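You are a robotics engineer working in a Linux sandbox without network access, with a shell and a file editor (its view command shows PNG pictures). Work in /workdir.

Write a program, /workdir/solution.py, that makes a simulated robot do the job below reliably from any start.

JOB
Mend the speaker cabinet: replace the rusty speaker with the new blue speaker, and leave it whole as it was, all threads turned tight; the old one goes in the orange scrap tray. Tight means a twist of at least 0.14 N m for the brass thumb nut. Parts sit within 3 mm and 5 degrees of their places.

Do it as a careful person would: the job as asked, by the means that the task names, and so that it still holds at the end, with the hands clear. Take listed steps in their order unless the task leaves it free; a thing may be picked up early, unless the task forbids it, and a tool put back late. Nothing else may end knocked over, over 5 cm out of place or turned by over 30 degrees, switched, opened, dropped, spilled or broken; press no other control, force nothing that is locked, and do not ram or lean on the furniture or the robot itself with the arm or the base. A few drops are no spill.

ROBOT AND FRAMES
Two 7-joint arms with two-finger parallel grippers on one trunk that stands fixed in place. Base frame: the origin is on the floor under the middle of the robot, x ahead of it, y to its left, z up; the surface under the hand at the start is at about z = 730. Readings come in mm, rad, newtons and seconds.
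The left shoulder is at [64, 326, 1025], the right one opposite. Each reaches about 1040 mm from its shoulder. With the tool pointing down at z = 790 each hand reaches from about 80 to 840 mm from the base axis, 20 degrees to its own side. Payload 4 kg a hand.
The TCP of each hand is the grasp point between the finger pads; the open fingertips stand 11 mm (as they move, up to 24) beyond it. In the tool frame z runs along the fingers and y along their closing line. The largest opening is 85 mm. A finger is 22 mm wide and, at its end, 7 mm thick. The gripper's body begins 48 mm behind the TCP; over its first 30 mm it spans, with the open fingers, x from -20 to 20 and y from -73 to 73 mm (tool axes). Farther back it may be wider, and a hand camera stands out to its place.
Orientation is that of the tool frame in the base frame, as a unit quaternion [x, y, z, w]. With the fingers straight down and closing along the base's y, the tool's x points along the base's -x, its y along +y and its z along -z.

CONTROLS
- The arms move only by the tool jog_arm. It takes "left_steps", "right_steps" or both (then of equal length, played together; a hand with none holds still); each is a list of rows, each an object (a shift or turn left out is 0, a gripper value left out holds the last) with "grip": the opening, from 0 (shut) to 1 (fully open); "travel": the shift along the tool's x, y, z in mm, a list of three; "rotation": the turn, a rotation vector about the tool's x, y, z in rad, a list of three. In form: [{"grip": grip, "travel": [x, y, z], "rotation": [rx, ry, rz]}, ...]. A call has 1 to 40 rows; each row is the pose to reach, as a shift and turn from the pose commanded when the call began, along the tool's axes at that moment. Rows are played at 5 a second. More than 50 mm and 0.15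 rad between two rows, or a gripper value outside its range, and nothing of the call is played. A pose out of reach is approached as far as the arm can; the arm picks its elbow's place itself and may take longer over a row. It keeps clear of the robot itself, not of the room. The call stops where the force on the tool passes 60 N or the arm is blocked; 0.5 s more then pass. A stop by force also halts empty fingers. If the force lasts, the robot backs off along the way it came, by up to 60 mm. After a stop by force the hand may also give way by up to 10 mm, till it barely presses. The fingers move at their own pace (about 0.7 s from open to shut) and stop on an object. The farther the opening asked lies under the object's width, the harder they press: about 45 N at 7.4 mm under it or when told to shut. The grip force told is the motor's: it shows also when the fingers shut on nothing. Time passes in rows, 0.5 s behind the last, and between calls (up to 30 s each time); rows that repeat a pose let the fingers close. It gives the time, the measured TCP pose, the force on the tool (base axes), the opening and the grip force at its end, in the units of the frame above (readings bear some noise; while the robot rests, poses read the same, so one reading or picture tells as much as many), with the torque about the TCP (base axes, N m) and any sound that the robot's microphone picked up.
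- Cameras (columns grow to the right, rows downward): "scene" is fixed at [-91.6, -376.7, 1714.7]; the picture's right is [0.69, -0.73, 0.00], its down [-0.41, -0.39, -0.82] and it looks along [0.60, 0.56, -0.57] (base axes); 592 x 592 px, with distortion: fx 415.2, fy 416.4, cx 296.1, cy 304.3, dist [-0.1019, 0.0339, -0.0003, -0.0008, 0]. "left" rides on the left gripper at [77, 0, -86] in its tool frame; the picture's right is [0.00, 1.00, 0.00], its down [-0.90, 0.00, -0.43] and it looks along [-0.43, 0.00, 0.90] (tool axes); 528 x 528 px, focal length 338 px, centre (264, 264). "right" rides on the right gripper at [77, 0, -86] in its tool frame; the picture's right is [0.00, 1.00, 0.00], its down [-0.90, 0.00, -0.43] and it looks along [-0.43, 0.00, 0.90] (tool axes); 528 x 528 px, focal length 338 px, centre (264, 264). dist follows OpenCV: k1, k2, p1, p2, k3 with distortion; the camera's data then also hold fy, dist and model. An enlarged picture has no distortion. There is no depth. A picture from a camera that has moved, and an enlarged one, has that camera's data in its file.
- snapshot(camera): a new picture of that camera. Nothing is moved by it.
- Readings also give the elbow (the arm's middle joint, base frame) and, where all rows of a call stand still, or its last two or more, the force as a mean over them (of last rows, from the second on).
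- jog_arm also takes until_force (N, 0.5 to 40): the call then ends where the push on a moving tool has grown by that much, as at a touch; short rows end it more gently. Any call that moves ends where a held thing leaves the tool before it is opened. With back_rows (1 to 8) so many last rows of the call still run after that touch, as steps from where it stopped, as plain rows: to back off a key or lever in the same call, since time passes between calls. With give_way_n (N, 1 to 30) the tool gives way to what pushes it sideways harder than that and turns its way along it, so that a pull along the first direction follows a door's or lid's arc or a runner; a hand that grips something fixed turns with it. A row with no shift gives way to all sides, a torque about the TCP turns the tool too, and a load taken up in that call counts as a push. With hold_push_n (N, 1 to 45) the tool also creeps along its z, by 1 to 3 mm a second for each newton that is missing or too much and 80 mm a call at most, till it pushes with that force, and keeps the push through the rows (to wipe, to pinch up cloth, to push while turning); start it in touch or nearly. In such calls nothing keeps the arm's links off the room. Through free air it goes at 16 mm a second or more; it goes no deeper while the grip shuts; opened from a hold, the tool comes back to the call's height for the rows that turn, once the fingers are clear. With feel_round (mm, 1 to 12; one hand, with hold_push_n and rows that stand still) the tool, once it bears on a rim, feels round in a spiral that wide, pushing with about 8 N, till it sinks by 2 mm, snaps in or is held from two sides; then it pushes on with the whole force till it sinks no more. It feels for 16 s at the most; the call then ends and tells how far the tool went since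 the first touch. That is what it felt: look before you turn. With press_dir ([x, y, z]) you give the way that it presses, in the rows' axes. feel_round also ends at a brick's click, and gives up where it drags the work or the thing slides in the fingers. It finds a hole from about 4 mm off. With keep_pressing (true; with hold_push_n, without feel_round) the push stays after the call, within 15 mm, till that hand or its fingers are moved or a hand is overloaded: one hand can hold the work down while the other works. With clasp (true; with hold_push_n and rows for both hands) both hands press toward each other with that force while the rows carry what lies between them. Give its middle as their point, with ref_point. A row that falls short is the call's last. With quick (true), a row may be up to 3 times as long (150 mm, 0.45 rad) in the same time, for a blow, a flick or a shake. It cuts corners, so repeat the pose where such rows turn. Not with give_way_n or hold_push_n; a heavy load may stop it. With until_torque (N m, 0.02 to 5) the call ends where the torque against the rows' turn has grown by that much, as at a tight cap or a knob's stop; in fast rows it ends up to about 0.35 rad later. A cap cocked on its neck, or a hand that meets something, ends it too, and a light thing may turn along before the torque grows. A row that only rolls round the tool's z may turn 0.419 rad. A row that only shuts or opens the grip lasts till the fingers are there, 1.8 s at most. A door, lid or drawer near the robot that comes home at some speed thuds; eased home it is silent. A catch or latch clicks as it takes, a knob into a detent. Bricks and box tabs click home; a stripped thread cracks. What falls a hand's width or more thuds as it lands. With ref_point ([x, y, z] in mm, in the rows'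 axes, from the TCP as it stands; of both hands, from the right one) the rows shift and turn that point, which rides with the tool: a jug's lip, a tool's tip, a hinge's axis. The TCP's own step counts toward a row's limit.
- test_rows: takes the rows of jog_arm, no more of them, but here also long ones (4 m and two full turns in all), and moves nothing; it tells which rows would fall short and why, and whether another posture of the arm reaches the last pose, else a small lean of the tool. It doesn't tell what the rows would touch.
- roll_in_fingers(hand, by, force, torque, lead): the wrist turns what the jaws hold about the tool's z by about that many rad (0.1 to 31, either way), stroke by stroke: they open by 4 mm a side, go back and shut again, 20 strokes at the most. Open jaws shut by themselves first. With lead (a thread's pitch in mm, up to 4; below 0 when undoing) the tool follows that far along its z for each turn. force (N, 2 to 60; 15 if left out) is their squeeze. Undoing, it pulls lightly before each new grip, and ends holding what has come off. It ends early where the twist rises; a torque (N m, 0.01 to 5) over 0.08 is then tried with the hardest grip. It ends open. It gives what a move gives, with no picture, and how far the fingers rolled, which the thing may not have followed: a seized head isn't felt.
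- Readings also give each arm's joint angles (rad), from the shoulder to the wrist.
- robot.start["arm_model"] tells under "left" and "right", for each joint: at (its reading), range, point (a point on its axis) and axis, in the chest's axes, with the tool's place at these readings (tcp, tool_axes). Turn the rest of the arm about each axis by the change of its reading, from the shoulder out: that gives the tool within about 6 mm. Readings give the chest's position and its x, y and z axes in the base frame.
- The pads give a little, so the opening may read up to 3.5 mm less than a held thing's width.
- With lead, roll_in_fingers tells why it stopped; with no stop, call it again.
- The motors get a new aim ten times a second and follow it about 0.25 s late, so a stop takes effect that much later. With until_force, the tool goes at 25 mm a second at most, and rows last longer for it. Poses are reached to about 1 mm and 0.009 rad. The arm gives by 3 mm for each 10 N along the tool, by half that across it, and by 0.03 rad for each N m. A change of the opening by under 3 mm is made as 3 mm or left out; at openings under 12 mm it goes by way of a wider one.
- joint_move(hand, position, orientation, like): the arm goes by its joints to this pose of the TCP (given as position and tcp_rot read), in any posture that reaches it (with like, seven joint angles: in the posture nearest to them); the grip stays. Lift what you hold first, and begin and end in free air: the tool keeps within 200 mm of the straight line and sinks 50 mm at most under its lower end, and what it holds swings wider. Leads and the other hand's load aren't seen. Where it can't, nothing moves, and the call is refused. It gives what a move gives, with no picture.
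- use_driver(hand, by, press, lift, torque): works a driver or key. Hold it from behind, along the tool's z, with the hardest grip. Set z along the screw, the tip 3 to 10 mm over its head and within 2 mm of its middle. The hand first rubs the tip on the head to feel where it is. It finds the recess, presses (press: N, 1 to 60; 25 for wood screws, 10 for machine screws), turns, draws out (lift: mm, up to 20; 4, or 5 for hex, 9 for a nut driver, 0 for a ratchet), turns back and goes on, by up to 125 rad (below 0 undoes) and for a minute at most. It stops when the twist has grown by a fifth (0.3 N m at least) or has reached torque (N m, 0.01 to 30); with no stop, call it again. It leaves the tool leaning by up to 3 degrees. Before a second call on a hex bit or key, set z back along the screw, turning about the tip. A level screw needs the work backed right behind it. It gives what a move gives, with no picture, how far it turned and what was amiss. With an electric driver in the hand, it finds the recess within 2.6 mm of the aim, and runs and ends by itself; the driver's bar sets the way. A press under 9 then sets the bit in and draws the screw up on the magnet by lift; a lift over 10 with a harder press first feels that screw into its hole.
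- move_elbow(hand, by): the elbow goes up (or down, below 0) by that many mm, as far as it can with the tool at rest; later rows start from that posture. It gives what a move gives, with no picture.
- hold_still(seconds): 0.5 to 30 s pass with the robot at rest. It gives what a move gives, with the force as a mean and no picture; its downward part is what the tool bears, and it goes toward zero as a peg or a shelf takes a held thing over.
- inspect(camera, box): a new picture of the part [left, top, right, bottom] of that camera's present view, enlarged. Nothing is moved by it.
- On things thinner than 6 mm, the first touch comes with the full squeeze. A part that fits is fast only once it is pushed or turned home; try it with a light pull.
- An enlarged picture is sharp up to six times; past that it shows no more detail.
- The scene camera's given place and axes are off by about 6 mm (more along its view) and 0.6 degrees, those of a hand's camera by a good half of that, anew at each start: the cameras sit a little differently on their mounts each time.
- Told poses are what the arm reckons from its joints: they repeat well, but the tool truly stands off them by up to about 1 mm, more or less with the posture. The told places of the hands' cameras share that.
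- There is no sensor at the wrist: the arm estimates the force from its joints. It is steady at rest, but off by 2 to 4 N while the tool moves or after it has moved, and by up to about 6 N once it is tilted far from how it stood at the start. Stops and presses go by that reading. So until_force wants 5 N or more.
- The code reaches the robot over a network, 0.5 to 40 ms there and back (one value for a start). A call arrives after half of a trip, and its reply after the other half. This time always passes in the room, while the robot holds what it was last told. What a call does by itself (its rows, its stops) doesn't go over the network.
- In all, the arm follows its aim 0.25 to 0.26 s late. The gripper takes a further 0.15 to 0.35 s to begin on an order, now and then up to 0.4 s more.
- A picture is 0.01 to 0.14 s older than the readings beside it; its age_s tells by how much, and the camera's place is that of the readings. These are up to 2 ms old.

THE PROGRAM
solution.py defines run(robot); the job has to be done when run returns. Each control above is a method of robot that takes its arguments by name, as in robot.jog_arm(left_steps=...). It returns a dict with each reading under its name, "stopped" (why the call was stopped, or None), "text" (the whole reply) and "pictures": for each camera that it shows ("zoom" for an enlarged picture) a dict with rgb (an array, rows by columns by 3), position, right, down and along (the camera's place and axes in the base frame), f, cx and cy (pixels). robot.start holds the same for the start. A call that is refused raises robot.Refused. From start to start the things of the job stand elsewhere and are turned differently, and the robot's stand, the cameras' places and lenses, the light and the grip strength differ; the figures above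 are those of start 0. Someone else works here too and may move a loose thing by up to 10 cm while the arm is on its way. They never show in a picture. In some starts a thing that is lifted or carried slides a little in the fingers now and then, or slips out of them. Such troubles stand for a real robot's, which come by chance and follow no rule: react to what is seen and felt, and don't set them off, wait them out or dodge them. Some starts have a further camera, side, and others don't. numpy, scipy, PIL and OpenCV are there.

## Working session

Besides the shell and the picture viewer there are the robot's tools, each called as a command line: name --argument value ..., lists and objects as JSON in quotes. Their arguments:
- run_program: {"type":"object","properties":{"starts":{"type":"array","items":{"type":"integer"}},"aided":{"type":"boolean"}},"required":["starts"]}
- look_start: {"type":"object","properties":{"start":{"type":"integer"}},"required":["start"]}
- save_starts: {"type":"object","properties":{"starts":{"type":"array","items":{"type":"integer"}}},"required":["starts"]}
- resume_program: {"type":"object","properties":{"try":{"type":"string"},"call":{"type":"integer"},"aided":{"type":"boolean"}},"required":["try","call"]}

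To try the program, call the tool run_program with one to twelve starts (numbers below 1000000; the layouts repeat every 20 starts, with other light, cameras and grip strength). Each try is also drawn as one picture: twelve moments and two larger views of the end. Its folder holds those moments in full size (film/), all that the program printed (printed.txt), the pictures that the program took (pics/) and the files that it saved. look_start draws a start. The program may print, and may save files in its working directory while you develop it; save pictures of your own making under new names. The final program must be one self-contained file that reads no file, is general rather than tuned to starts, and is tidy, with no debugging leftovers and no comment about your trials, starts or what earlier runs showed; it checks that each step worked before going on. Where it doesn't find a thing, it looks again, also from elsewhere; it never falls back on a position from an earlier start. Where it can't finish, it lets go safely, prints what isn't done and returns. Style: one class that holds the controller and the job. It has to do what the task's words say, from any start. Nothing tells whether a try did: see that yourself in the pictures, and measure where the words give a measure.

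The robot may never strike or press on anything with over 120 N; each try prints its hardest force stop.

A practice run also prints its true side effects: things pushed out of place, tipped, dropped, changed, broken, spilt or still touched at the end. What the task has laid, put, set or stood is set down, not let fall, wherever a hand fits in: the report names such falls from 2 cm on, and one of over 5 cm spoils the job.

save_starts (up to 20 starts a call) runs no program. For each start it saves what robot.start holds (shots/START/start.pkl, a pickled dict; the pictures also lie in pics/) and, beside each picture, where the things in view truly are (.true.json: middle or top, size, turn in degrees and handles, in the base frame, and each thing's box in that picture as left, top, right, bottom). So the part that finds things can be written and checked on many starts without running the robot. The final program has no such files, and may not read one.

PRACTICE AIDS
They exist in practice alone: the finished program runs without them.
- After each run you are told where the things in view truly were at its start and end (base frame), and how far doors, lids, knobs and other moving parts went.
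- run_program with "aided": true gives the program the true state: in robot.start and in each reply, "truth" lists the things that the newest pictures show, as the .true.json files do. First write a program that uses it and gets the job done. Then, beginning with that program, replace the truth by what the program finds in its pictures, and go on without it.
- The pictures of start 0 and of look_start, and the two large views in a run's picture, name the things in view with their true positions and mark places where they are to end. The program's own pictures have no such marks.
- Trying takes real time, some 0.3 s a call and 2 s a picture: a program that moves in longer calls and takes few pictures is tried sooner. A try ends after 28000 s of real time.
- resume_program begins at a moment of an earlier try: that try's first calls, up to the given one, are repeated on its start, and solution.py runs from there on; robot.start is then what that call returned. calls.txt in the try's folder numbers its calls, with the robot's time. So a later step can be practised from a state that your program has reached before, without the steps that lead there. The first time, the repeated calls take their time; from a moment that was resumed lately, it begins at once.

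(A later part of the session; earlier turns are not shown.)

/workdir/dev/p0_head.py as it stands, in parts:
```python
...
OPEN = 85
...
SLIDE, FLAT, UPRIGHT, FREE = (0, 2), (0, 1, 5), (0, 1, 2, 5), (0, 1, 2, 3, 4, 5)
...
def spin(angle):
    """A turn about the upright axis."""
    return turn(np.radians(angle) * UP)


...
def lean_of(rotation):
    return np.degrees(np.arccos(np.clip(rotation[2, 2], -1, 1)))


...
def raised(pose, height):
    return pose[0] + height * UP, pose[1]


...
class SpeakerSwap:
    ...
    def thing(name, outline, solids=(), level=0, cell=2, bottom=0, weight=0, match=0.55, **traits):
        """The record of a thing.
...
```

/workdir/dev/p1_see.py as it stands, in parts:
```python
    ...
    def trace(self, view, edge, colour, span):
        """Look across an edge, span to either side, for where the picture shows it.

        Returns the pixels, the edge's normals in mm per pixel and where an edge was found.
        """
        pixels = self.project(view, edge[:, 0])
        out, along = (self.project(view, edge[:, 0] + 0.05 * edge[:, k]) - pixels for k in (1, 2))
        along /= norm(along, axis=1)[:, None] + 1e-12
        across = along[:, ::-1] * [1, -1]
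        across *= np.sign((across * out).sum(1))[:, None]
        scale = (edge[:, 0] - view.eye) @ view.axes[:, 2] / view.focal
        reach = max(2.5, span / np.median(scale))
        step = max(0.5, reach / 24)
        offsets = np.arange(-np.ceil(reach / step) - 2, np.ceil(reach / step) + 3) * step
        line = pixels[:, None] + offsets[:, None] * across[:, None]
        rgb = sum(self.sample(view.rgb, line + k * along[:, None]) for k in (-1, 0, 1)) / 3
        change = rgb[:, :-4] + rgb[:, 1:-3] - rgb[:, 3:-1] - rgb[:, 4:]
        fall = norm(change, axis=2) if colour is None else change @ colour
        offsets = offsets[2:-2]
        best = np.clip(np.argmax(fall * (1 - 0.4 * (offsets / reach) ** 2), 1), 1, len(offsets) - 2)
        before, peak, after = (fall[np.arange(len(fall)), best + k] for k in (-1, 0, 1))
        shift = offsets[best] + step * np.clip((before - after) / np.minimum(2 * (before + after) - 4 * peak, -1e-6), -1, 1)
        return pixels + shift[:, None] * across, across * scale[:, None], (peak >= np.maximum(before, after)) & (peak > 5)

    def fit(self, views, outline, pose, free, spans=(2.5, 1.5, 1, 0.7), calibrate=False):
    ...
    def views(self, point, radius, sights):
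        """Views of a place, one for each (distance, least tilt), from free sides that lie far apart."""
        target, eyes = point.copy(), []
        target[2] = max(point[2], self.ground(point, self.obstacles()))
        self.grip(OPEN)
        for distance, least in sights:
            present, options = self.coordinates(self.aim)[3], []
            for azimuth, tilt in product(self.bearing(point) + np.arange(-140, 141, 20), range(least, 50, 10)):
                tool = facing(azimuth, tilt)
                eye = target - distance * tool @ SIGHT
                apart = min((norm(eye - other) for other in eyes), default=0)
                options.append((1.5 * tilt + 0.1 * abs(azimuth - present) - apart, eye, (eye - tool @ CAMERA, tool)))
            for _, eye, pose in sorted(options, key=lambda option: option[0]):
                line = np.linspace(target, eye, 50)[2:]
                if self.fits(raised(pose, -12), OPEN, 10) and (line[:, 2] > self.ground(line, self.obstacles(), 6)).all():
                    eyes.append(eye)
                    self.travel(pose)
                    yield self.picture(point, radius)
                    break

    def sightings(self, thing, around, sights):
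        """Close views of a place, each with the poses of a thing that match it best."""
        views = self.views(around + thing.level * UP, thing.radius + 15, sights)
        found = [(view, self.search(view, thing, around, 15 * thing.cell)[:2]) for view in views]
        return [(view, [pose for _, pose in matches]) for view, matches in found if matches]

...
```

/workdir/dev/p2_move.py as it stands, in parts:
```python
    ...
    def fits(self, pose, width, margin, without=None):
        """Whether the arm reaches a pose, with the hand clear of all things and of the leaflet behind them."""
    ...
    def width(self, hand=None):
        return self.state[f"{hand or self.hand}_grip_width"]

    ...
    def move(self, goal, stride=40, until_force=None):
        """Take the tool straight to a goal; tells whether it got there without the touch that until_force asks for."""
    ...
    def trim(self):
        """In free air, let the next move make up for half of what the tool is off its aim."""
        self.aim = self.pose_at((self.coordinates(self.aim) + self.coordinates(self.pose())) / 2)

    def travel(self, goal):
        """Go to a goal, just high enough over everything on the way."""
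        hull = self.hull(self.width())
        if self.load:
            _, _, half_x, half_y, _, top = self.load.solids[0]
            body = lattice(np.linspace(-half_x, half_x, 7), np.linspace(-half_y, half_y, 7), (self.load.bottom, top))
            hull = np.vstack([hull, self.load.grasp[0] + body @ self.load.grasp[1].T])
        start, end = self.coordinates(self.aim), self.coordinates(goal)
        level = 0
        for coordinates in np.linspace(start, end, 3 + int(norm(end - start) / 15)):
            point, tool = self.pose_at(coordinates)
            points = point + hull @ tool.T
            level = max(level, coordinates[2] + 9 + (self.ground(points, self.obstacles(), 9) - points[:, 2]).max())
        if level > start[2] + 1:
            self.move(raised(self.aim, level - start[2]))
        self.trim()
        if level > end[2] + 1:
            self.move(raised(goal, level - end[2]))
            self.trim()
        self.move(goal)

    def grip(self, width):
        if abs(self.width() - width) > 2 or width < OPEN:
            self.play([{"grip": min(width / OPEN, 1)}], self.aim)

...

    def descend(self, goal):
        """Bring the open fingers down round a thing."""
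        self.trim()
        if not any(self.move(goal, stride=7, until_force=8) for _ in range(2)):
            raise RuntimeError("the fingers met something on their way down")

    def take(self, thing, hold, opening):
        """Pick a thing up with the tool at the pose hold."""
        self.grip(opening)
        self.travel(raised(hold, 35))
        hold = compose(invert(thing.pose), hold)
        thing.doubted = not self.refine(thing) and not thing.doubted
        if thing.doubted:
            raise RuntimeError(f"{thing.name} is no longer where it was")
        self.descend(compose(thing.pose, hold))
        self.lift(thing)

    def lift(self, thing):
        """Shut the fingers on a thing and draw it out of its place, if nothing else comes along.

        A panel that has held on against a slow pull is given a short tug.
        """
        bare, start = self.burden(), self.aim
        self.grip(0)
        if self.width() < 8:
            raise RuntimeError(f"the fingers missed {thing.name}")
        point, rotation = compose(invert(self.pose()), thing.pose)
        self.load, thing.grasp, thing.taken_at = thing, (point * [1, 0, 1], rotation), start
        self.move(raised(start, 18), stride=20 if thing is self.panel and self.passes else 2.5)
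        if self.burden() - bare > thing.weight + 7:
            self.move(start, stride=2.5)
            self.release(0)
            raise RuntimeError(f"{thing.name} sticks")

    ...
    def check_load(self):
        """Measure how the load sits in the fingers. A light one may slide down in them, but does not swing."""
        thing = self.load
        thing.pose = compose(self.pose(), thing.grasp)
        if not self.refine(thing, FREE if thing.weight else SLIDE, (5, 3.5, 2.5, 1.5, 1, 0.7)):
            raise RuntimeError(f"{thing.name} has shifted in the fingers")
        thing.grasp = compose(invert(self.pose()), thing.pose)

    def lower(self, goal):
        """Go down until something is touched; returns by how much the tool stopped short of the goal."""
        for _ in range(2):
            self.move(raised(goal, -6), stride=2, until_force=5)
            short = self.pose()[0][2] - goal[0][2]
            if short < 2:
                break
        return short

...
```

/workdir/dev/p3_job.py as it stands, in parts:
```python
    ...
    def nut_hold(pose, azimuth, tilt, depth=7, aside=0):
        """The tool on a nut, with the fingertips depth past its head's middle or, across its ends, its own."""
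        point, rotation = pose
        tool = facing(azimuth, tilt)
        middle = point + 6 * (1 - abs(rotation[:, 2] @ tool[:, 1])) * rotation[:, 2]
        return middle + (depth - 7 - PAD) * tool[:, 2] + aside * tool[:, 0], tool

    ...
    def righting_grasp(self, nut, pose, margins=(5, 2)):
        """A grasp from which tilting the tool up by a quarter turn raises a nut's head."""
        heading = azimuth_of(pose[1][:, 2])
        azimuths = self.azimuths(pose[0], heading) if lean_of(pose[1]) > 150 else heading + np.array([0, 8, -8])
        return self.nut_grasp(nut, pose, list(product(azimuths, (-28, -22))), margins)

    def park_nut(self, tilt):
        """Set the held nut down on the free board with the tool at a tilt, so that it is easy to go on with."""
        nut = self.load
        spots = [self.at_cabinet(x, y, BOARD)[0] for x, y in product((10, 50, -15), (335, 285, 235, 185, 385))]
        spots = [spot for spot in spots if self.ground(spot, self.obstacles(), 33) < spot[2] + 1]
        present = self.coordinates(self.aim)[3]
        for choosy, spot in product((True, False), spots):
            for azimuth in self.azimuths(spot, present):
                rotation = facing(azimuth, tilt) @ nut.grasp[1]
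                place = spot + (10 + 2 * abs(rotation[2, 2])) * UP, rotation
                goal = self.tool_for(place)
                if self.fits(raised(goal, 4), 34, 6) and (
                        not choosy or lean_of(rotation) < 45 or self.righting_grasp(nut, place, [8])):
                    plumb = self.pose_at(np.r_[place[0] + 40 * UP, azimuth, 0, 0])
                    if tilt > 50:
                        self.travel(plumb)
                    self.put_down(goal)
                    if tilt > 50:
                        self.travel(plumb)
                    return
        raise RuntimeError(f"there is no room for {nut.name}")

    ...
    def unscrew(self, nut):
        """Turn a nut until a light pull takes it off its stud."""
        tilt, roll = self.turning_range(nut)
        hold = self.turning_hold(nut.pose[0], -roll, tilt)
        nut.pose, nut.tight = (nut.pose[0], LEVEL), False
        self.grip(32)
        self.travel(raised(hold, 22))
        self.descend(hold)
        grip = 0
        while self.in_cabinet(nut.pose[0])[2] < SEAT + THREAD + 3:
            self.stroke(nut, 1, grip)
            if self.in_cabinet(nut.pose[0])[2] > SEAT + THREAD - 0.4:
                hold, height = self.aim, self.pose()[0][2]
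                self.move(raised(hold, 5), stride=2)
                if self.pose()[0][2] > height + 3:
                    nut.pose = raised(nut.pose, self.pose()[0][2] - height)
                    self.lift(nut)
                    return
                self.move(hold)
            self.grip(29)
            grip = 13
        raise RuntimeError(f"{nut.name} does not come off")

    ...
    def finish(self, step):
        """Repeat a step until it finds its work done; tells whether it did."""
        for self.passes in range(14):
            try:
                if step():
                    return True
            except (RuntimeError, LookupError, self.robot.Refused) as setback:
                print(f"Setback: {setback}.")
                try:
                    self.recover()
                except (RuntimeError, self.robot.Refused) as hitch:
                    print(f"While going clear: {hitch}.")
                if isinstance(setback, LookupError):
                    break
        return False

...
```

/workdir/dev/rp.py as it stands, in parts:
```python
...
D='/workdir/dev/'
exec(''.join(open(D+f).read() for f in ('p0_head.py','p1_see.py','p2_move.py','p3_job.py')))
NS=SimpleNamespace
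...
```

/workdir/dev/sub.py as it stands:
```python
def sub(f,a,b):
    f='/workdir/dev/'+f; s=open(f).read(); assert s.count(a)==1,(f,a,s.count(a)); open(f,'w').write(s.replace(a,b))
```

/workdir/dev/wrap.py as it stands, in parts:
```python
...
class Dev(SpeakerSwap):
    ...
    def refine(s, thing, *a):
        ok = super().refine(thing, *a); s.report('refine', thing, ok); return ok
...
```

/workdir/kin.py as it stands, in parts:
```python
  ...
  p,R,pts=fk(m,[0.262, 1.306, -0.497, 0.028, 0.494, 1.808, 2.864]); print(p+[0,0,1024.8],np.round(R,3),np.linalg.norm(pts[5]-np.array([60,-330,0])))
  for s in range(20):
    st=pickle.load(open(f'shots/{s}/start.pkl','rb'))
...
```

```bash
cd /workdir/dev; python3 - <<'E'
from sub import sub
sub('p1_see.py','''        shift = offsets[best] + step * np.clip((before - after) / np.minimum(2 * (before + after) - 4 * peak, -1e-6), -1, 1)
        return pixels + shift[:, None] * across, across * scale[:, None], (peak >= np.maximum(before, after)) & (peak > 5)
''','''        bend = np.minimum(2 * (before + after) - 4 * peak, -1e-6)
        shift = offsets[best] + step * np.clip((before - after) / bend, -1, 1)
        clear = (peak >= np.maximum(before, after)) & (peak > (15 if colour is None else 5))
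        return pixels + shift[:, None] * across, across * scale[:, None], clear
''')
sub('p1_see.py','''        self.grip(OPEN)
        for distance''','''        for distance''')
sub('p1_see.py','''                    self.travel(pose)
''','''                    self.travel(pose, OPEN)
''')
sub('p1_see.py','''15 * thing.cell)[:2]) for view''','''15 * thing.cell)[:4]) for view''')
sub('p2_move.py','''    def travel(self, goal):
        """Go to a goal, just high enough over everything on the way."""
        hull = self.hull(self.width())
''','''    def travel(self, goal, width=None):
        """Go to a goal, just high enough over everything on the way, and set the opening while up there."""
        widths = [self.width()] if width is None else np.linspace(self.width(), width, 4)
        hull = np.vstack([self.hull(opening) for opening in widths])
''')
sub('p2_move.py','''        self.trim()
        if level > end[2] + 1:
            self.move(raised(goal, level - end[2]))
            self.trim()
        self.move(goal)
''','''        if width is not None:
            self.grip(width)
        self.trim()
        if level > end[2] + 1:
            self.move(raised(goal, level - end[2]))
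            self.descend(goal, stride=20, force=15)
        else:
            self.move(goal)
''')
sub('p2_move.py','''    def descend(self, goal):
        """Bring the open fingers down round a thing."""
        self.trim()
        if not any(self.move(goal, stride=7, until_force=8) for _ in range(2)):
            raise RuntimeError("the fingers met something on their way down")

''','')
sub('p2_move.py','''    def travel(self, goal, width=None):''','''    def descend(self, goal, stride=7, force=8):
        """Go down to a goal where nothing should be in the way."""
        self.trim()
        if not any(self.move(goal, stride, until_force=force) for _ in range(2)):
            raise RuntimeError("the hand met something on its way down")

    def travel(self, goal, width=None):''')
sub('p2_move.py','''        self.grip(opening)
        self.travel(raised(hold, 35))
''','''        self.travel(raised(hold, 35), opening)
''')
sub('p3_job.py','''        self.grip(32)
        self.travel(raised(hold, 22))
''','''        self.travel(raised(hold, 22), 32)
''')
sub('p3_job.py','''                self.grip(0)
                self.travel(raised(pose, 8))
''','''                self.travel(raised(pose, 8), 0)
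''')
E
grep -n "check_load\|short" /workdir/runs/015*127*/log.txt | tail -5; ls /workdir/runs | tail -14; python3 an.py 015 | cut -c1-260 | head -150
```

```text
934:   short -0.5 [0.4 0.6]
965:   short -0.6 [0.4 0.3]
1003:   short -0.3 [-0.4  0. ]
1026:   short -0.2 [ 0.5 -0.1]
1058:   short 12.6 [-0.2  0.3]
014_start111
014_start112
015_start122
015_start123
015_start124
015_start126
015_start127
015_start128
015_start129
015_start130
015_start131
015_start132
015_start133
015_start135
015_start122 Tmax 0.37 short (-1.6, 2.0) s7:refine rusty speaker=0.64 s13:register cabinet=0.59
015_start123 Tmax 0.49 short (-0.9, 5.7) s13:register cabinet=0.6
015_start124 Tmax 0.37 short (-2.6, 1.1)
015_start126 Tmax 0.37 short (-0.9, 5.6)
  s11 c586 l jog_ 6 [730.2 140.2 800.1] [-56.7   0.2  -0.1] F [-5.6  2.8 11.6] T -0.04 w 17.9 {'hold_push_n': 8, 'feel_round': 3} ['the left tool went since the first touch: [-0.3, -0.8, -1.0]']
015_start127 Tmax 0.37 short (-0.9, 12.6) s7:measure scrap tray=0.58 s8:register cabinet=0.63 s11:refine stud=0.5 s11:refine stud=0.55 s11:refine stud=0.5
  s8 c477 r jog_ 1 [678.3  89.9 842.9] [31.4 15.2  0. ] F [-2.   1.  -0.7] T 0.08 w 38.6  ['stopped in row 1 (right hand): the held thing left the tool; the commanded pose is now the measured one']
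  s8 c478 r jog_ 1 [678.3  89.9 843.3] [31.4 15.2  0. ] F [-1.6  0.9  0.2] T 0.03 w 0.0  ['stopped in row 1 (right hand): the held thing left the tool; the commanded pose is now the measured one']
  s8 c478 RuntimeError: the new speaker slipped out of the fingers
  s11 c645 > refine nut 2 False [728.7  41.  813.4] lean 0.1 [649] 0.42
  s11 c645 RuntimeError: nut 2 has shifted in the fingers
  s11 c678 > refine nut 2 False [728.8  41.4 816. ] lean 0.3 [682] 0.43
  s11 c678 RuntimeError: nut 2 has shifted in the fingers
  s11 c711 > refine nut 2 False [728.1  42.2 811.5] lean 0.1 [715] 0.39
  s11 c711 RuntimeError: nut 2 has shifted in the fingers
  s11 c737 > refine nut 2 False [691.4 380.  753.7] lean 0.7 [739] 0.05
  s11 c737 RuntimeError: nut 2 is no longer where it was
  s11 c750 > measure nut 2 False [704.2 388.4 741.8] lean 87.5 [748, 752] 0.04 0.01 0.01 0.03 0.02 0.01 0.01 0.01
  s11 c760 > measure nut 2 True [706.9 290.3 753.9] lean 179.8 head -14 [758, 762] 0.92 0.90 0.33 0.53 0.92 0.90 0.52 0.4
  s11 c764 > refine nut 2 True [706.6 290.3 753.9] lean 179.8 head -14 [766] 0.88
  s11 c779 > measure nut 2 True [690.  375.7 754.2] lean 179.9 head 169 [777, 781] 0.85 0.82 0.30 0.54 0.83 0.82 0.56 0.5
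  s11 c783 > refine nut 2 True [690.1 375.6 754.2] lean 179.9 head 169 [785] 0.97
  s11 c788 RuntimeError: there is no room for nut 2
  s11 c805 > measure nut 2 True [689.7 374.8 754.1] lean 179.9 head 70 [803, 807] 0.85 0.90 0.35 0.51 0.89 0.90 0.52 0.51
  s11 c809 > refine nut 2 True [689.6 375.  754.1] lean 179.9 head 70 [811] 0.96
  s11 c823 > measure nut 2 True [690.1 375.5 754.2] lean 179.9 head -137 [822, 825] 0.90 0.89 0.44 0.60 0.91 0.89 0.46 0.
  s11 c827 > refine nut 2 True [690.2 375.6 754.2] lean 179.9 head -137 [829] 0.95
  s11 c832 RuntimeError: there is no room for nut 2
  s11 c847 > measure nut 2 True [690.2 375.5 754.1] lean 179.9 head -89 [845, 849] 0.83 0.88 0.33 0.51 0.86 0.88 0.48 0.5
  s11 c851 > refine nut 2 True [690.1 375.5 754.1] lean 179.9 head -89 [853] 0.97
  s11 c865 > measure nut 2 True [689.9 376.  754. ] lean 179.6 head -84 [864, 867] 0.89 0.88 0.40 0.57 0.87 0.88 0.46 0.5
  s11 c869 > refine nut 2 True [689.5 376.  754. ] lean 179.6 head -84 [871] 0.92
  s11 c883 > measure nut 2 True [689.9 376.  754.3] lean 179.7 head -87 [882, 885] 0.90 0.89 0.41 0.58 0.88 0.89 0.43 0.5
  s11 c887 > refine nut 2 True [690.1 375.8 754.3] lean 179.7 head -87 [889] 0.95
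  s11 c892 RuntimeError: there is no room for nut 2
  s11 c907 > measure nut 2 True [690.1 375.7 754.3] lean 179.8 head -92 [905, 909] 0.88 0.89 0.36 0.52 0.90 0.89 0.58 0.5
  s11 c912 > refine nut 2 True [689.9 375.2 754.3] lean 179.8 head -92 [914] 0.94
  s11 c917 RuntimeError: there is no room for nut 2
  s11 c932 > measure nut 2 True [689.6 376.2 754. ] lean 179.4 head 88 [930, 934] 0.85 0.83 0.38 0.51 0.88 0.83 0.50 0.51
  s11 c936 > refine nut 2 True [689.3 376.1 754. ] lean 179.4 head 88 [938] 0.89
  s11 c950 > measure nut 2 True [690.  375.5 754.2] lean 179.7 head 114 [949, 952] 0.90 0.88 0.38 0.52 0.92 0.88 0.40 0.5
  s11 c954 > refine nut 2 True [690.3 375.7 754.2] lean 179.7 head 114 [956] 0.96
  s11 c959 RuntimeError: there is no room for nut 2
015_start128 Tmax 0.38 short (-1.6, 0.3)
015_start129 Tmax 0.54 short (-1.8, 6.2) s11:refine nut 2=0.58 s11:measure nut 2=0.55 s11:measure nut 2=0.49 s11:refine nut 2=0.6 s11:measure nut 2=0.61 s11:refine nut 2=0.56 s11:measure nut 2=0.63 s11:refine nut 2=0.46
  s10 c523 l jog_ 6 [729.5 188.7 802.6] [-51.9   0.4  -0.5] F [ 0.  -1.6  2.2] T -0.20 w 18.1 {'hold_push_n': 8, 'feel_round': 3} ['the left tool went since the first touch: [-1.2, 2.2, -8.1]', 'stopped in row 6 (left han
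  s11 c572 > measure nut 2 True [682.5 417.4 761.5] lean 89.0 head 123 [570, 574] 0.55 0.67 0.49 0.57 0.51 0.59 0.48 0.50
  s11 c577 > refine nut 2 True [683.3 417.4 761.5] lean 89.0 head 124 [579] 0.58
  s11 c581 RuntimeError: the fingers missed nut 2
  s11 c593 > measure nut 2 True [693.9 422.6 754.6] lean 84.4 head 140 [591, 595] 0.54 0.53 0.55 0.47 0.44 0.46 0.48 0.46
  s11 c597 > refine nut 2 False [692.  424.4 754.6] lean 84.4 [599] 0.45
  s11 c597 RuntimeError: nut 2 is no longer where it was
  s11 c612 > measure nut 2 True [708.8 432.4 754.6] lean 86.8 head 179 [610, 614] 0.49 0.40 0.48 0.49 0.44 0.49 0.44 0.40
  s11 c616 > refine nut 2 True [708.7 432.3 754.6] lean 86.8 head 179 [618] 0.60
  s11 c620 RuntimeError: the fingers missed nut 2
  s11 c632 > measure nut 2 True [700.1 446.9 763.3] lean 92.5 head 61 [630, 634] 0.57 0.61 0.47 0.53 0.48 0.58 0.53 0.53
  s11 c636 > refine nut 2 True [699.  447.  763.3] lean 92.5 head 61 [638] 0.56
  s11 c640 RuntimeError: the fingers missed nut 2
  s11 c651 > measure nut 2 True [704.9 460.3 776. ] lean 85.9 head 43 [649, 653] 0.56 0.49 0.53 0.63 0.57 0.50 0.52 0.53
  s11 c655 > refine nut 2 True [704.5 460.1 776. ] lean 85.9 head 44 [657] 0.46
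  s11 c659 RuntimeError: the fingers missed nut 2
  s11 c670 > measure nut 2 False [693.9 473.2 758.5] lean 1.8 [668, 672] 0.85 0.78 0.55 0.49 0.49 0.49 0.66 0.78
  s11 c680 > measure nut 2 True [753.4 407.1 752.3] lean 91.1 head 158 [678, 682] 0.82 0.75 0.62 0.75 0.82 0.75 0.63 0.57
  s11 c685 > refine nut 2 True [753.  407.1 752.3] lean 91.1 head 158 [687] 0.96
015_start130 Tmax 1.38 short (-1.5, 8.0) s10:measure nut 3=0.47
  s5 c266 l jog_ 1 [730.1 239.6 860.3] [137.3  -0.    0.1] F [2.9 0.  1.5] T 0.26 w 4.9  ['stopped in row 1 (left hand): the held thing left the tool; the commanded pose is now the measured one']
  s5 c266 RuntimeError: nut 3 slipped out of the fingers
  s5 c276 > measure nut 3 True [744.3 246.5 767.7] lean 91.8 head 32 [275, 278] 0.53 0.49 0.87 0.37 0.43 0.41 0.37 0.38
  s5 c282 > refine nut 3 True [744.2 246.5 767.7] lean 91.8 head 32 [284] 0.90
  s5 c299 > measure nut 3 True [691.4 424.5 751.3] lean 90.8 head 39 [297, 301] 0.93 0.95 0.51 0.52 0.93 0.95 0.51 0.55
  s5 c304 > refine nut 3 True [691.4 424.7 751.3] lean 90.8 head 39 [306] 0.93
  s5 c319 > measure nut 3 True [692.2 425.4 751.5] lean 90.8 head 58 [317, 321] 0.91 0.94 0.40 0.67 0.95 0.94 0.47 0.49
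  s5 c324 > refine nut 3 True [692.3 425.4 751.5] lean 90.8 head 58 [326] 0.95
  s10 c575 l jog_ 4 [721.8 271.7 861.5] [-44.7   0.1   0. ] F [-0.5 -2.1  1.2] T 0.03 w 0.0  ['stopped in row 4 (left hand): the held thing left the tool; the commanded pose is now the measured one']
  s10 c575 RuntimeError: nut 3 slipped out of the fingers
  s10 c584 > measure nut 3 False [715.4 272.  779.4] lean 79.8 [583, 586] 0.17 0.20 0.24 0.23 0.23 0.31 0.27 0.20
  s10 c593 > measure nut 3 False [731.7 236.2 760.6] lean 97.2 [592, 595] 0.37 0.31 0.26 0.31 0.35 0.31 0.22 0.37
  s10 c606 > measure nut 3 False [593.8 291.9 780.8] lean 88.5 [603, 608] 0.26 0.34 0.23 0.28 0.27 0.31 0.21 0.29
  s10 c606 > measure nut 3 False [593.8 291.9 780.8] lean 88.5 [603, 608]
  s10 c617 > measure nut 3 False [585.9 291.1 798.6] lean 88.0 [616, 619] 0.17 0.24 0.23 0.24 0.22 0.28 0.25 0.22
  s10 c627 > measure nut 3 False [729.6 140.3 750.7] lean 178.7 [626, 629] 0.23 0.28 0.22 0.24 0.27 0.28 0.34 0.30
  s10 c636 > measure nut 3 False [769.8  88.7 787.3] lean 89.2 [635, 638] 0.21 0.23 0.19 0.19 0.17 0.23 0.20 0.20
  s10 c649 > measure nut 3 True [660.7 329.3 751.3] lean 89.7 head -73 [646, 651] 0.96 0.93 0.40 0.39 0.94 0.93 0.85 0.92
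  s10 c654 l jog_20 [679.1 312.8 855.4] [119.3  19.4  -0.3] F [-1.1 -3.5 -1.1] T 0.07 w 34.3  ['stopped in row 3 (left hand): the held thing left the tool; the commanded pose is now the measured one']
  s10 c657 l jog_ 2 [666.7 336.4 850.7] [-93.9  15.9   0.1] F [-2.1 -1.4  6.2] T 0.05 w 32.7  ['stopped in row 2 (left hand): the force on the tool passed its limit at 66 N (the readings are from after the stop); the comm
  s10 c657 RuntimeError: the arm was stopped on its way
  s10 c667 > measure nut 3 False [655.7 333.8 743.6] lean 178.7 [666, 669] 0.44 0.21 0.22 0.12 0.22 0.13 0.23 0.26
  s10 c677 > measure nut 3 False [597.8 301.9 789.9] lean 93.6 [676, 679] 0.18 0.25 0.14 0.26 0.19 0.26 0.15 0.15
  s10 c688 > measure nut 3 False [587.3 312.8 753.2] lean 96.9 [686, 690] 0.16 0.25 0.26 0.14 0.30 0.15 0.24 0.14
  s10 c697 > measure nut 3 False [587.3 312.8 753.2] lean 96.9 [686, 690]
  s10 c704 > measure nut 3 False [586.2 322.5 787.9] lean 86.4 [702, 706] 0.26 0.26 0.32 0.21 0.33 0.34 0.32 0.32
  s10 c728 > measure nut 3 False [586.2 322.5 787.9] lean 86.4 [702, 706]
  s10 c728 > measure nut 3 False [586.2 322.5 787.9] lean 86.4 [702, 706]
  s10 c752 > measure nut 3 True [584.5  63.1 765.9] lean 87.0 head 88 [751, 754] 0.31 0.34 0.31 0.34 0.25 0.26 0.47 0.37
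  s10 c752 RuntimeError: nut 3 lies out of the fingers' reach
  s10 c759 > measure nut 3 False [592.8  69.3 750.7] lean 99.0 [751, 754]
  s10 c770 > measure nut 3 False [590.5  72.5 742.9] lean 91.1 [768, 772] 0.35 0.39 0.24 0.35 0.37 0.35 0.34 0.39
  s10 c780 > measure nut 3 False [587.4  69.4 748.8] lean 85.7 [778, 782] 0.34 0.32 0.30 0.34 0.30 0.32 0.37 0.29
  s10 c786 > measure nut 3 False [587.4  69.4 748.8] lean 85.7 [778, 782]
  s10 c793 > measure nut 3 False [593.7 314.5 775.2] lean 77.6 [791, 795] 0.22 0.17 0.33 0.28 0.19 0.17 0.22 0.28
  s10 c811 > measure nut 3 False [ 626.2 -173.7  775.4] lean 93.6 [810, 813] 0.32 0.20 0.25 0.28 0.28 0.28 0.32 0.33
  s10 c823 > measure nut 3 False [ 566.2 -113.8  769.7] lean 85.6 [822, 825] 0.34 0.34 0.38 0.32 0.30 0.18 0.36 0.22
  s10 c829 > measure nut 3 False [ 566.2 -113.8  769.7] lean 85.6 [822, 825]
  s10 c829 > measure nut 3 False [ 566.2 -113.8  769.7] lean 85.6 [822, 825]
  s10 c832 > measure nut 3 False [ 566.2 -113.8  769.7] lean 85.6 [822, 825]
  s10 c832 > measure nut 3 False [ 566.2 -113.8  769.7] lean 85.6 [822, 825]
  s10 c835 > measure nut 3 False [ 566.2 -113.8  769.7] lean 85.6 [822, 825]
  s10 c835 > measure nut 3 False [ 566.2 -113.8  769.7] lean 85.6 [822, 825]
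  s10 c853 > measure nut 3 False [595.  295.9 753.3] lean 94.9 [850, 855] 0.20 0.20 0.31 0.07 0.27 0.28 0.32 0.26
  s10 c853 > measure nut 3 False [595.  295.9 753.3] lean 94.9 [850, 855]
  s10 c868 > measure nut 3 False [595.  295.9 753.3] lean 94.9 [850, 855]
  s10 c889 LookupError: nut 3 is nowhere to be seen
015_start131 Tmax 0.38 short (-0.9, 0.3) s2:measure back panel=0.65 s13:register cabinet=0.62 s14:measure back panel=0.61
  s5 c271 l jog_ 5 [729.2 192.3 861.5] [133.5   0.1   0. ] F [ 1.4 -1.   0.4] T -0.17 w 0.0  ['stopped in row 1 (left hand): the held thing left the tool; the commanded pose is now the measured one']
  s5 c271 RuntimeError: nut 3 slipped out of the fingers
015_start132 Tmax 1.37 short (-6.5, 15.3) s9:measure nut 4=0.5 s9:refine nut 4=0.46 s9:measure nut 4=0.56 s9:measure nut 4=0.56 s9:measure nut 4=0.61 s9:measure nut 4=0.65 s9:measure nut 4=0.64 s9:measure nut 4=0.6 s9:measure nut 4=0.5 s9:measure nut 4=0.51 s9
  s9 c443 > refine nut 4 False [690.7 324.3 754.5] lean 0.5 [445] 0.40
  s9 c443 RuntimeError: nut 4 is no longer where it was
  s9 c458 > measure nut 4 True [697.8 309.2 753.6] lean 91.2 head 118 [454, 460] 0.50 0.40 0.43 0.37 0.34 0.36 0.43 0.48
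  s9 c462 > refine nut 4 True [697.1 310.1 753.6] lean 91.2 head 118 [464] 0.46
  s9 c466 RuntimeError: the fingers missed nut 4
  s9 c480 > measure nut 4 True [691.6 310.7 752. ] lean 92.9 head 178 [476, 482] 0.47 0.40 0.43 0.49 0.44 0.49 0.56 0.42
  s9 c486 > refine nut 4 True [692.3 310.2 752. ] lean 92.9 head 177 [488] 0.68
  s9 c490 RuntimeError: the fingers missed nut 4
  s9 c504 > measure nut 4 True [690.4 302.  745.8] lean 90.1 head 177 [500, 506] 0.44 0.34 0.51 0.50 0.47 0.50 0.52 0.56
  s9 c523 > measure nut 4 True [698.2 294.  753.9] lean 90.8 head -17 [519, 525] 0.38 0.44 0.43 0.40 0.54 0.63 0.67 0.54
  s9 c527 > refine nut 4 True [698.7 294.3 753.9] lean 90.8 head -18 [529] 0.74
  s9 c531 RuntimeError: the fingers missed nut 4
  s9 c542 > measure nut 4 True [713.  281.7 751.8] lean 87.1 head 79 [541, 544] 0.61 0.54 0.50 0.51 0.50 0.53 0.52 0.51
  s9 c549 > refine nut 4 False [712.6 281.7 751.8] lean 87.1 [551] 0.43
  s9 c549 RuntimeError: nut 4 is no longer where it was
  s9 c562 > measure nut 4 True [724.8 275.8 745.8] lean 97.6 head 80 [561, 564] 0.50 0.44 0.54 0.54 0.53 0.54 0.62 0.65
  s9 c562 RuntimeError: nut 4 lies out of the fingers' reach
  s9 c573 > measure nut 4 True [742.1 272.4 755.8] lean 89.1 head 39 [572, 575] 0.65 0.61 0.69 0.52 0.53 0.46 0.58 0.53
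  s9 c573 RuntimeError: nut 4 lies out of the fingers' reach
  s9 c584 > measure nut 4 True [755.7 286.6 751.6] lean 87.1 head -42 [583, 586] 0.64 0.62 0.60 0.56 0.60 0.59 0.61 0.64
  s9 c589 l jog_13 [747.7 288.4 859. ] [-78.5  20.1   0.4] F [-2.1  1.6  0.4] T 0.16 w 0.0  ['stopped in row 11 (left hand): the held thing left the tool; the commanded pose is now the measured one']
  s9 c591 l jog_ 2 [763.3 294.2 853.2] [-93.6  15.    1.5] F [-3.4 -0.6  2.1] T 0.20 w 0.0  ['stopped in row 2 (left hand): the force on the tool passed its limit at 73 N (the readings are from after the stop); the comma
  s9 c591 RuntimeError: the arm was stopped on its way
  s9 c601 > measure nut 4 True [755.9 285.4 756.4] lean 87.1 head -100 [600, 603] 0.32 0.40 0.43 0.60 0.39 0.50 0.57 0.6
  s9 c619 > measure nut 4 True [766.9 292.4 765.8] lean 96.9 head -97 [615, 621] 0.40 0.50 0.45 0.43 0.46 0.50 0.47 0.43
  s9 c622 l jog_ 1 [763.1 282.8 852.7] [76.4  0.1 -0.1] F [-0.5  0.  -2. ] T 0.02 w 30.4  ['stopped in row 1 (left hand): the held thing left the tool; the commanded pose is now the measured one']
  s9 c625 > refine nut 4 True [767.  292.  765.8] lean 96.9 head -90 [627] 0.66
  s9 c629 RuntimeError: the fingers met something on their way down
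  s9 c639 > measure nut 4 True [779.6 288.2 752.8] lean 88.4 head -96 [637, 641] 0.45 0.40 0.41 0.46 0.51 0.44 0.35 0.43
  s9 c643 l jog_ 1 [762.8 280.4 851.9] [76.6 -0.2  0.6] F [-3.1 -1.3 -0.5] T 0.10 w 34.6  ['stopped in row 1 (left hand): the held thing left the tool; the commanded pose is now the measured one']
  s9 c647 l jog_ 2 [783.8 301.1 855.1] [-76.4  15.3   1.4] F [-1.9  2.4  3.1] T 0.10 w 32.6  ['stopped in row 2 (left hand): the arm was blocked (hand on something outside); the commanded pose is now the measured one']
  s9 c647 RuntimeError: the arm was stopped on its way
  s9 c657 > measure nut 4 True [767.6 286.4 750.3] lean 84.0 head 79 [656, 659] 0.37 0.28 0.46 0.46 0.48 0.50 0.52 0.46
  s9 c661 > refine nut 4 True [766.6 284.3 750.3] lean 84.0 head 81 [663] 0.58
```

```bash
cd /workdir/runs/015_start127; awk '/^ 779 /,/^ 866 /' log.txt | cut -c1-150 | grep -v "search\|File\|\^\^" | sed -e 's/ q \[[^]]*\]//' | head -90
```

```text
 779 1483.0 l jog_ 4 [694.2 371.9 828.6] [144.3  -0.1  -0.1] F [ 1.6 -2.1  0. ] T -0.11 w 85.0  
   > measure nut 2 True [690.  375.7 754.2] yaw 157.0 lean 179.9 head 169 [777, 781] 0.85 0.82 0.30 0.54 0.83 0.82 0.56 0.54
 782 1485.7 l jog_ 1 [694.4 372.  828.9] [144.   -0.1  -0.1] F [ 1.7 -2.1  0.1] T -0.10 w 32.8  
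 783 1487.0 l jog_ 3 [687.7 377.5 804.2] [144.2 -22.1   0. ] F [ 2.4 -3.1  1.5] T 0.16 w 32.8  
   > refine nut 2 True [690.1 375.6 754.2] yaw 157.0 lean 179.9 head 169 [785] 0.97
 786 1490.0 l jog_ 5 [687.3 377.5 768.4] [144.1 -21.8   0.1] F [ 2.5 -3.4  1.7] T 0.35 w 32.8 {'until_force': 8} 
 787 1491.1 l jog_ 1 [687.3 377.5 769.5] [144.1 -21.8   0.1] F [ 2.4 -3.2  1.7] T 0.24 w 17.9  
 788 1493.2 l jog_ 8 [687.7 377.8 787. ] [144.1 -21.9   0. ] F [ 0.4 -1.9 -0.8] T 0.02 w 17.9  
Traceback (most recent call last):
RuntimeError: there is no room for nut 2

 789 1494.6 l jog_ 1 [687.3 376.7 782.8] [144.1 -21.8   0.1] F [ 0.6 -0.8  1.1] T 0.11 w 17.9  
 790 1497.2 l jog_11 [687.2 376.9 769.3] [144.1 -21.8   0.1] F [-0.6 -2.1  2.1] T 0.31 w 17.9 {'until_force': 5} ["stopped in 
   short 0.2 [-0.4 -0.5]
 791 1498.3 l jog_ 1 [687.2 376.9 769.2] [144.1 -21.8   0.1] F [-0.6 -2.   1.9] T 0.30 w 30.0  
 792 1499.2 l jog_ 1 [687.6 377.3 804.5] [144.1 -21.8   0.1] F [0.5 0.6 0. ] T -0.04 w 30.0  
 793 1500.3 l jog_ 1 [687.6 377.5 804.5] [144.2 -22.    0.1] F [ 0.3  0.6 -0.3] T -0.03 w 42.5  
 794 1501.2 l jog_ 2 [687.3 377.6 844.5] [144.2 -21.9  -0.1] F [ 1.  -1.1 -0.2] T 0.06 w 42.1  
 795 1502.0 l jog_ 1 [687.3 377.5 847.6] [144.2 -22.1   0. ] F [ 0.4 -0.4  0.7] T 0.04 w 42.1  
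 796 1506.5 l jog_20 [536.7 234.2 986.4] [ 1.  -1.9  0.2] F [ 1.4 -0.4 -0.7] T 0.06 w 42.1  
 797 1507.6 l jog_ 2 [ 520.4  220.  1000. ] [-13.3   0.2   0. ] F [ 1.8 -0.5 -0.2] T -0.04 w 42.1  
 798 1508.7 l join 0 [ 519.9  220.1 1040.1] [-13.2   0.2   0. ] F [ 2.3 -0.8 -0.4] T -0.11 w 42.5  
 799 1510.0 l jog_ 1 [ 519.7  219.9 1040.4] [-13.7   0.2   0. ] F [ 2.2 -0.4  0. ] T -0.07 w 85.0  
 800 1512.1 l jog_ 8 [683.9 376.8 836.6] [-16.1  -0.4  -0.3] F [ 0.9 -0.5  0.6] T -0.06 w 85.0  
 801 1513.1 l jog_ 1 [683.4 376.2 828.4] [-16.1  -0.    0.2] F [3.1 0.5 0.8] T -0.02 w 85.0  
 804 1518.7 l jog_20 [694.1 371.6 829.2] [129.9  -0.    0. ] F [ 0.9 -1.8  0.2] T 0.00 w 85.0  
 805 1519.6 l jog_ 2 [694.2 371.5 829.1] [144.5   0.   -0.1] F [-1.  -0.4  0.8] T -0.07 w 85.0  
   > measure nut 2 True [689.7 374.8 754.1] yaw -39.7 lean 179.9 head 70 [803, 807] 0.85 0.90 0.35 0.51 0.89 0.90 0.52 0.51
 808 1523.5 l jog_ 1 [694.4 371.6 829.4] [144.4  -0.1  -0.1] F [-1.  -0.4  0.8] T -0.08 w 33.1  
 809 1527.8 l jog_19 [689.8 374.9 803.3] [3.9 0.  0.2] F [ 0.8 -0.4 -0.9] T -0.01 w 33.1  
   > refine nut 2 True [689.6 375.  754.1] yaw -39.7 lean 179.9 head 70 [811] 0.96
 812 1530.8 l jog_ 5 [690.1 375.  768.5] [4.  0.  0.2] F [ 1.6 -0.8  2. ] T 0.09 w 33.1 {'until_force': 8} 
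 813 1532.1 l jog_ 1 [690.1 375.  768.4] [4.  0.  0.1] F [ 1.6 -1.   2.1] T 0.11 w 17.9  
 814 1534.2 l jog_ 8 [689.5 375.2 786.5] [4.  0.  0.2] F [ 1.  -1.7 -0.1] T -0.16 w 17.9  
 815 1535.0 l jog_ 1 [689.8 375.6 782.5] [ 4.1 -0.2 -0.3] F [ 1.4 -2.  -0.6] T 0.17 w 17.9  
 816 1537.7 l jog_11 [690.3 375.5 768.2] [ 4.  -0.2 -0.3] F [ 1.9 -1.7  0.9] T 0.10 w 17.9 {'until_force': 5} ["stopped in row 11 
   short -0.4 [ 0.2 -0.1]
 817 1538.8 l jog_ 1 [690.3 375.5 768.1] [ 4.  -0.2 -0.3] F [ 1.9 -1.8  0.7] T 0.11 w 30.0  
 818 1539.5 l jog_ 1 [689.1 375.2 802.9] [ 4.  -0.2 -0.3] F [ 1.6 -1.   1.6] T 0.00 w 30.0  
 819 1540.8 l jog_ 1 [689.9 375.4 803.8] [ 4.  -0.  -0.3] F [ 2.8 -0.5  1.1] T -0.05 w 85.0  
 820 1541.5 l jog_ 1 [682.9 374.2 827.7] [4.  0.1 0.2] F [2.4 0.5 0.8] T 0.10 w 85.0  
 823 1546.9 l jog_19 [694.1 379.8 828.9] [-135.7   -0.    -0.1] F [1.2 0.6 0.5] T 0.02 w 85.0  
   > measure nut 2 True [690.1 375.5 754.2] yaw -93.3 lean 179.9 head -137 [822, 825] 0.90 0.89 0.44 0.60 0.91 0.89 0.46 0.60
 826 1549.8 l jog_ 1 [694.3 379.8 829.3] [-135.6   -0.1   -0.1] F [1.  0.7 0. ] T 0.03 w 32.8  
 827 1551.5 l jog_ 5 [689.7 372.4 804. ] [-105.7  -21.9   -0.1] F [0.4 0.2 2.5] T -0.10 w 32.8  
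   > refine nut 2 True [690.2 375.6 754.2] yaw -93.3 lean 179.9 head -137 [829] 0.95
 830 1554.5 l jog_ 5 [689.2 372.3 768.7] [-105.8  -21.9   -0.1] F [0.5 0.4 2.5] T 0.16 w 32.8 {'until_force': 8} 
 831 1555.6 l jog_ 1 [689.3 372.2 768.9] [-105.8  -21.9   -0.1] F [0.8 0.2 2.9] T 0.14 w 19.5  
 832 1557.7 l jog_ 8 [689.4 372.6 787.5] [-105.8  -21.9   -0.1] F [ 1.1 -0.2 -0.1] T 0.03 w 19.5  
Traceback (most recent call last):
RuntimeError: there is no room for nut 2

 833 1559.1 l jog_ 1 [689.5 372.3 782.4] [-105.8  -21.9   -0.1] F [0.4 0.2 1.6] T -0.01 w 19.5  
 834 1561.8 l jog_11 [689.5 372.  769.1] [-105.8  -21.9   -0.1] F [ 0.9 -0.4  3. ] T 0.09 w 19.5 {'until_force': 5} ["stopped 
   short 0.1 [ 0.1 -0.7]
 835 1562.9 l jog_ 1 [689.5 372.  769.1] [-105.8  -21.9   -0.1] F [ 1.  -0.4  2.7] T 0.09 w 31.2  
 836 1563.6 l jog_ 1 [688.7 372.9 803.8] [-105.8  -21.8    0. ] F [ 2.7 -0.9  2.1] T 0.18 w 31.2  
 837 1564.7 l jog_ 1 [689.2 372.9 803.6] [-105.8  -21.9   -0.1] F [ 2.2 -1.3  2.8] T 0.03 w 43.3  
 838 1565.6 l jog_ 2 [688.9 372.8 844.2] [-105.8  -21.8    0.1] F [ 0.2 -0.4  0.9] T -0.10 w 43.3  
 839 1568.8 l jog_13 [518.7 220.4 998.9] [-13.6   0.1   0.2] F [ 1.4 -0.7  0.1] T -0.02 w 43.3  
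 840 1569.9 l join 0 [ 520.1  219.7 1040.6] [-13.7  -0.    0.2] F [1.5 0.2 0.3] T 0.02 w 43.3  
 841 1571.2 l jog_ 1 [ 520.2  219.6 1040.5] [-13.7  -0.    0.2] F [1.5 0.3 0.7] T 0.02 w 84.6  
 842 1573.3 l jog_ 8 [684.7 377.7 836.4] [-15.7  -0.1  -0.4] F [ 0.3 -0.9  1.5] T 0.02 w 84.6  
 843 1574.1 l jog_ 1 [683.5 376.5 828.4] [-15.7   0.   -0.2] F [-0.6 -1.   3.1] T 0.03 w 84.6  
 846 1579.7 l jog_20 [693.3 371.9 829. ] [129.8  -0.2  -0.2] F [ 0.7 -0.3  2.1] T 0.04 w 84.6  
 847 1580.6 l jog_ 2 [695.2 371.6 828.8] [144.   -0.   -0.4] F [ 0.6 -1.4 -0.1] T -0.02 w 84.6  
   > measure nut 2 True [690.2 375.5 754.1] yaw 2.3 lean 179.9 head -89 [845, 849] 0.83 0.88 0.33 0.51 0.86 0.88 0.48 0.51
 850 1584.4 l jog_ 1 [695.  371.8 828.6] [144.1  -0.   -0.4] F [ 0.8 -1.3  0.2] T -0.01 w 32.8  
 851 1588.7 l jog_19 [690.  375.3 803.4] [ 3.9 -0.2 -0.1] F [ 1.6 -1.2  0.6] T 0.08 w 32.8  
   > refine nut 2 True [690.1 375.5 754.1] yaw 2.3 lean 179.9 head -89 [853] 0.97
 854 1591.7 l jog_ 6 [690.1 375.3 767.7] [ 4.1 -0.2 -0.1] F [ 1.1 -0.2  2.3] T 0.12 w 32.8 {'until_force': 8} 
 855 1593.0 l jog_ 1 [689.9 375.3 769. ] [ 4.   0.2 -0.4] F [ 1.1 -0.5  3. ] T 0.00 w 17.9  
 856 1595.2 l jog_ 8 [690.3 375.6 787.1] [ 4.   0.3 -0.4] F [1.  0.6 1. ] T -0.24 w 17.9  
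 857 1595.9 l jog_ 1 [689.4 376.  783. ] [ 4.  -0.2 -0.1] F [0.9 0.  1.2] T 0.08 w 17.9  
 858 1598.7 l jog_11 [689.8 376.  769.4] [ 4.  -0.  -0.1] F [2.3 0.2 1.1] T 0.20 w 17.9 {'until_force': 5} ["stopped in row 11 (le
   short 0.2 [0.4 0.5]
 859 1599.8 l jog_ 1 [689.9 376.  769.4] [ 4.  -0.  -0.1] F [2.4 0.3 1.1] T 0.20 w 30.0  
 860 1600.5 l jog_ 1 [688.9 374.9 804.3] [ 4.   0.1 -0.1] F [1.7 0.3 1.4] T -0.03 w 30.0  
 861 1602.2 l jog_ 1 [689.  375.3 804.4] [ 4.  -0.2  0.1] F [ 1.4 -0.1  0.9] T -0.11 w 85.0  
 862 1603.1 l jog_ 1 [684.4 375.  829.3] [ 4.5 -0.2  0.1] F [ 2.4 -0.4  1.9] T -0.05 w 85.0  
 865 1608.5 l jog_19 [695.  380.2 829.7] [-135.8   -0.1    0. ] F [ 1.  -0.2 -0.8] T 0.05 w 85.0  
   > measure nut 2 True [689.9 376.  754. ] yaw 12.6 lean 179.6 head -84 [864, 867] 0.89 0.88 0.40 0.57 0.87 0.88 0.46 0.57
```

```bash
cd /workdir/dev; python3 - <<'E'
from sub import sub
sub('p2_move.py','''        if not self.refine(thing, FREE if thing.weight else SLIDE, (5, 3.5, 2.5, 1.5, 1, 0.7)):
            raise''','''        if not self.refine(thing, FREE if thing.weight else SLIDE, (5, 3.5, 2.5, 1.5, 1, 0.7)) and thing.weight:
            raise''')
sub('p2_move.py','''        for _ in range(2):
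            self.move(raised(goal, -6), stride=2, until_force=5)
''','''        for force in (5, 5, 6, 8):
            self.move(raised(goal, -6), stride=2, until_force=force)
''')
sub('p3_job.py','''        middle = point + 6 * (1 - abs(rotation[:, 2] @ tool[:, 1])) * rotation[:, 2]
''','''        axis = rotation[:, 2]
        middle = point + (6 + 3 * min(axis[2], 0)) * (1 - abs(axis @ tool[:, 1])) * axis
''')
sub('p3_job.py','''                if self.fits(raised(goal, 4), 34, 6) and (
                        not choosy or lean_of(rotation) < 45 or self.righting_grasp(nut, place, [8])):
''','''                if self.fits(raised(goal, 9), 34, 6) and (not choosy or lean_of(rotation) < 45 or all(
                        self.righting_grasp(nut, (place[0], spin(twist) @ rotation), [8]) for twist in (-20, 20))):
''')
sub('p3_job.py','range(14)','range(20)')
E
grep -n "short [4-9]" -B6 /workdir/runs/015_start{123,130}/log.txt | sed -e 's/ q \[[^]]*\]//' | cut -c1-220 | cut -d/ -f5- | head -50
```

```text
log.txt-311- 325  697.5 l jog_ 8 [632.6  89.6 824.3] [122.2  -0.1  -0.1] F [-1.  -0.7 -1. ] T -0.49 w 19.5  
log.txt-312- 326  698.2 l jog_ 1 [632.   89.4 859.7] [122.1  -0.1  -0.1] F [-1.2  0.5 -0.2] T -0.12 w 19.5  
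log.txt-313- 327  700.2 l jog_ 7 [691.5 323.3 860.6] [119.6  -0.1   0.1] F [-0.3 -1.  -0.2] T -0.09 w 19.5  
log.txt-314- 328  701.2 l jog_ 2 [690.7 324.6 790.9] [119.7  -0.    0. ] F [-1.5 -0.6 -0.8] T 0.06 w 19.5  
log.txt-315- 329  703.2 l jog_11 [691.1 324.5 782.5] [119.7  -0.    0. ] F [0.2 0.4 1.1] T 0.18 w 19.5 {'until_force': 5} ["stopped in row 7 (left hand): the force on the tool changed by as muc
log.txt-316- 330  704.4 l jog_ 6 [691.  324.6 782.5] [119.2  -0.    0. ] F [-1.4  1.8  0.7] T 0.08 w 19.5 {'until_force': 5} ["stopped in row 3 (left hand): the force on the tool changed by as 
log.txt:317:   short 5.7 [-0.2  0.7]
--
log.txt-329- 329  660.2 l jog_ 8 [697.8 437.4 789.1] [ 66.  -22.1   0. ] F [ 0.2 -1.5  1.8] T 0.11 w 18.1  
log.txt-330- 330  663.5 l jog_14 [692.1 375.1 810.8] [-35.6  -0.5   0.3] F [ 0.  -1.1 -1. ] T 0.27 w 18.1  
log.txt-331- 331  666.8 l jog_10 [677.7 385.1 782.3] [-35.8  68.2  -0.1] F [ 3.1 -1.6  1.5] T -0.04 w 18.1  
log.txt-332- 332  668.2 l jog_ 1 [677.3 386.4 781.1] [-35.8  68.2  -0.1] F [ 2.8 -1.9  1.6] T -0.06 w 18.1  
log.txt-333- 333  669.9 l jog_11 [677.3 387.7 776.5] [-35.3  67.6  -0.6] F [ 4.3 -1.8  1.9] T -0.22 w 18.1 {'until_force': 5} ["stopped in row 5 (left hand): the force on the tool changed by as
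log.txt-334- 334  671.1 l jog_ 8 [677.1 386.8 775.5] [-35.7  67.4  -0.4] F [ 5.1 -2.3  2.9] T -0.11 w 18.1 {'until_force': 5} ["stopped in row 4 (left hand): the force on the tool changed by as
log.txt:335:   short 8.0 [0.1 0.5]
```

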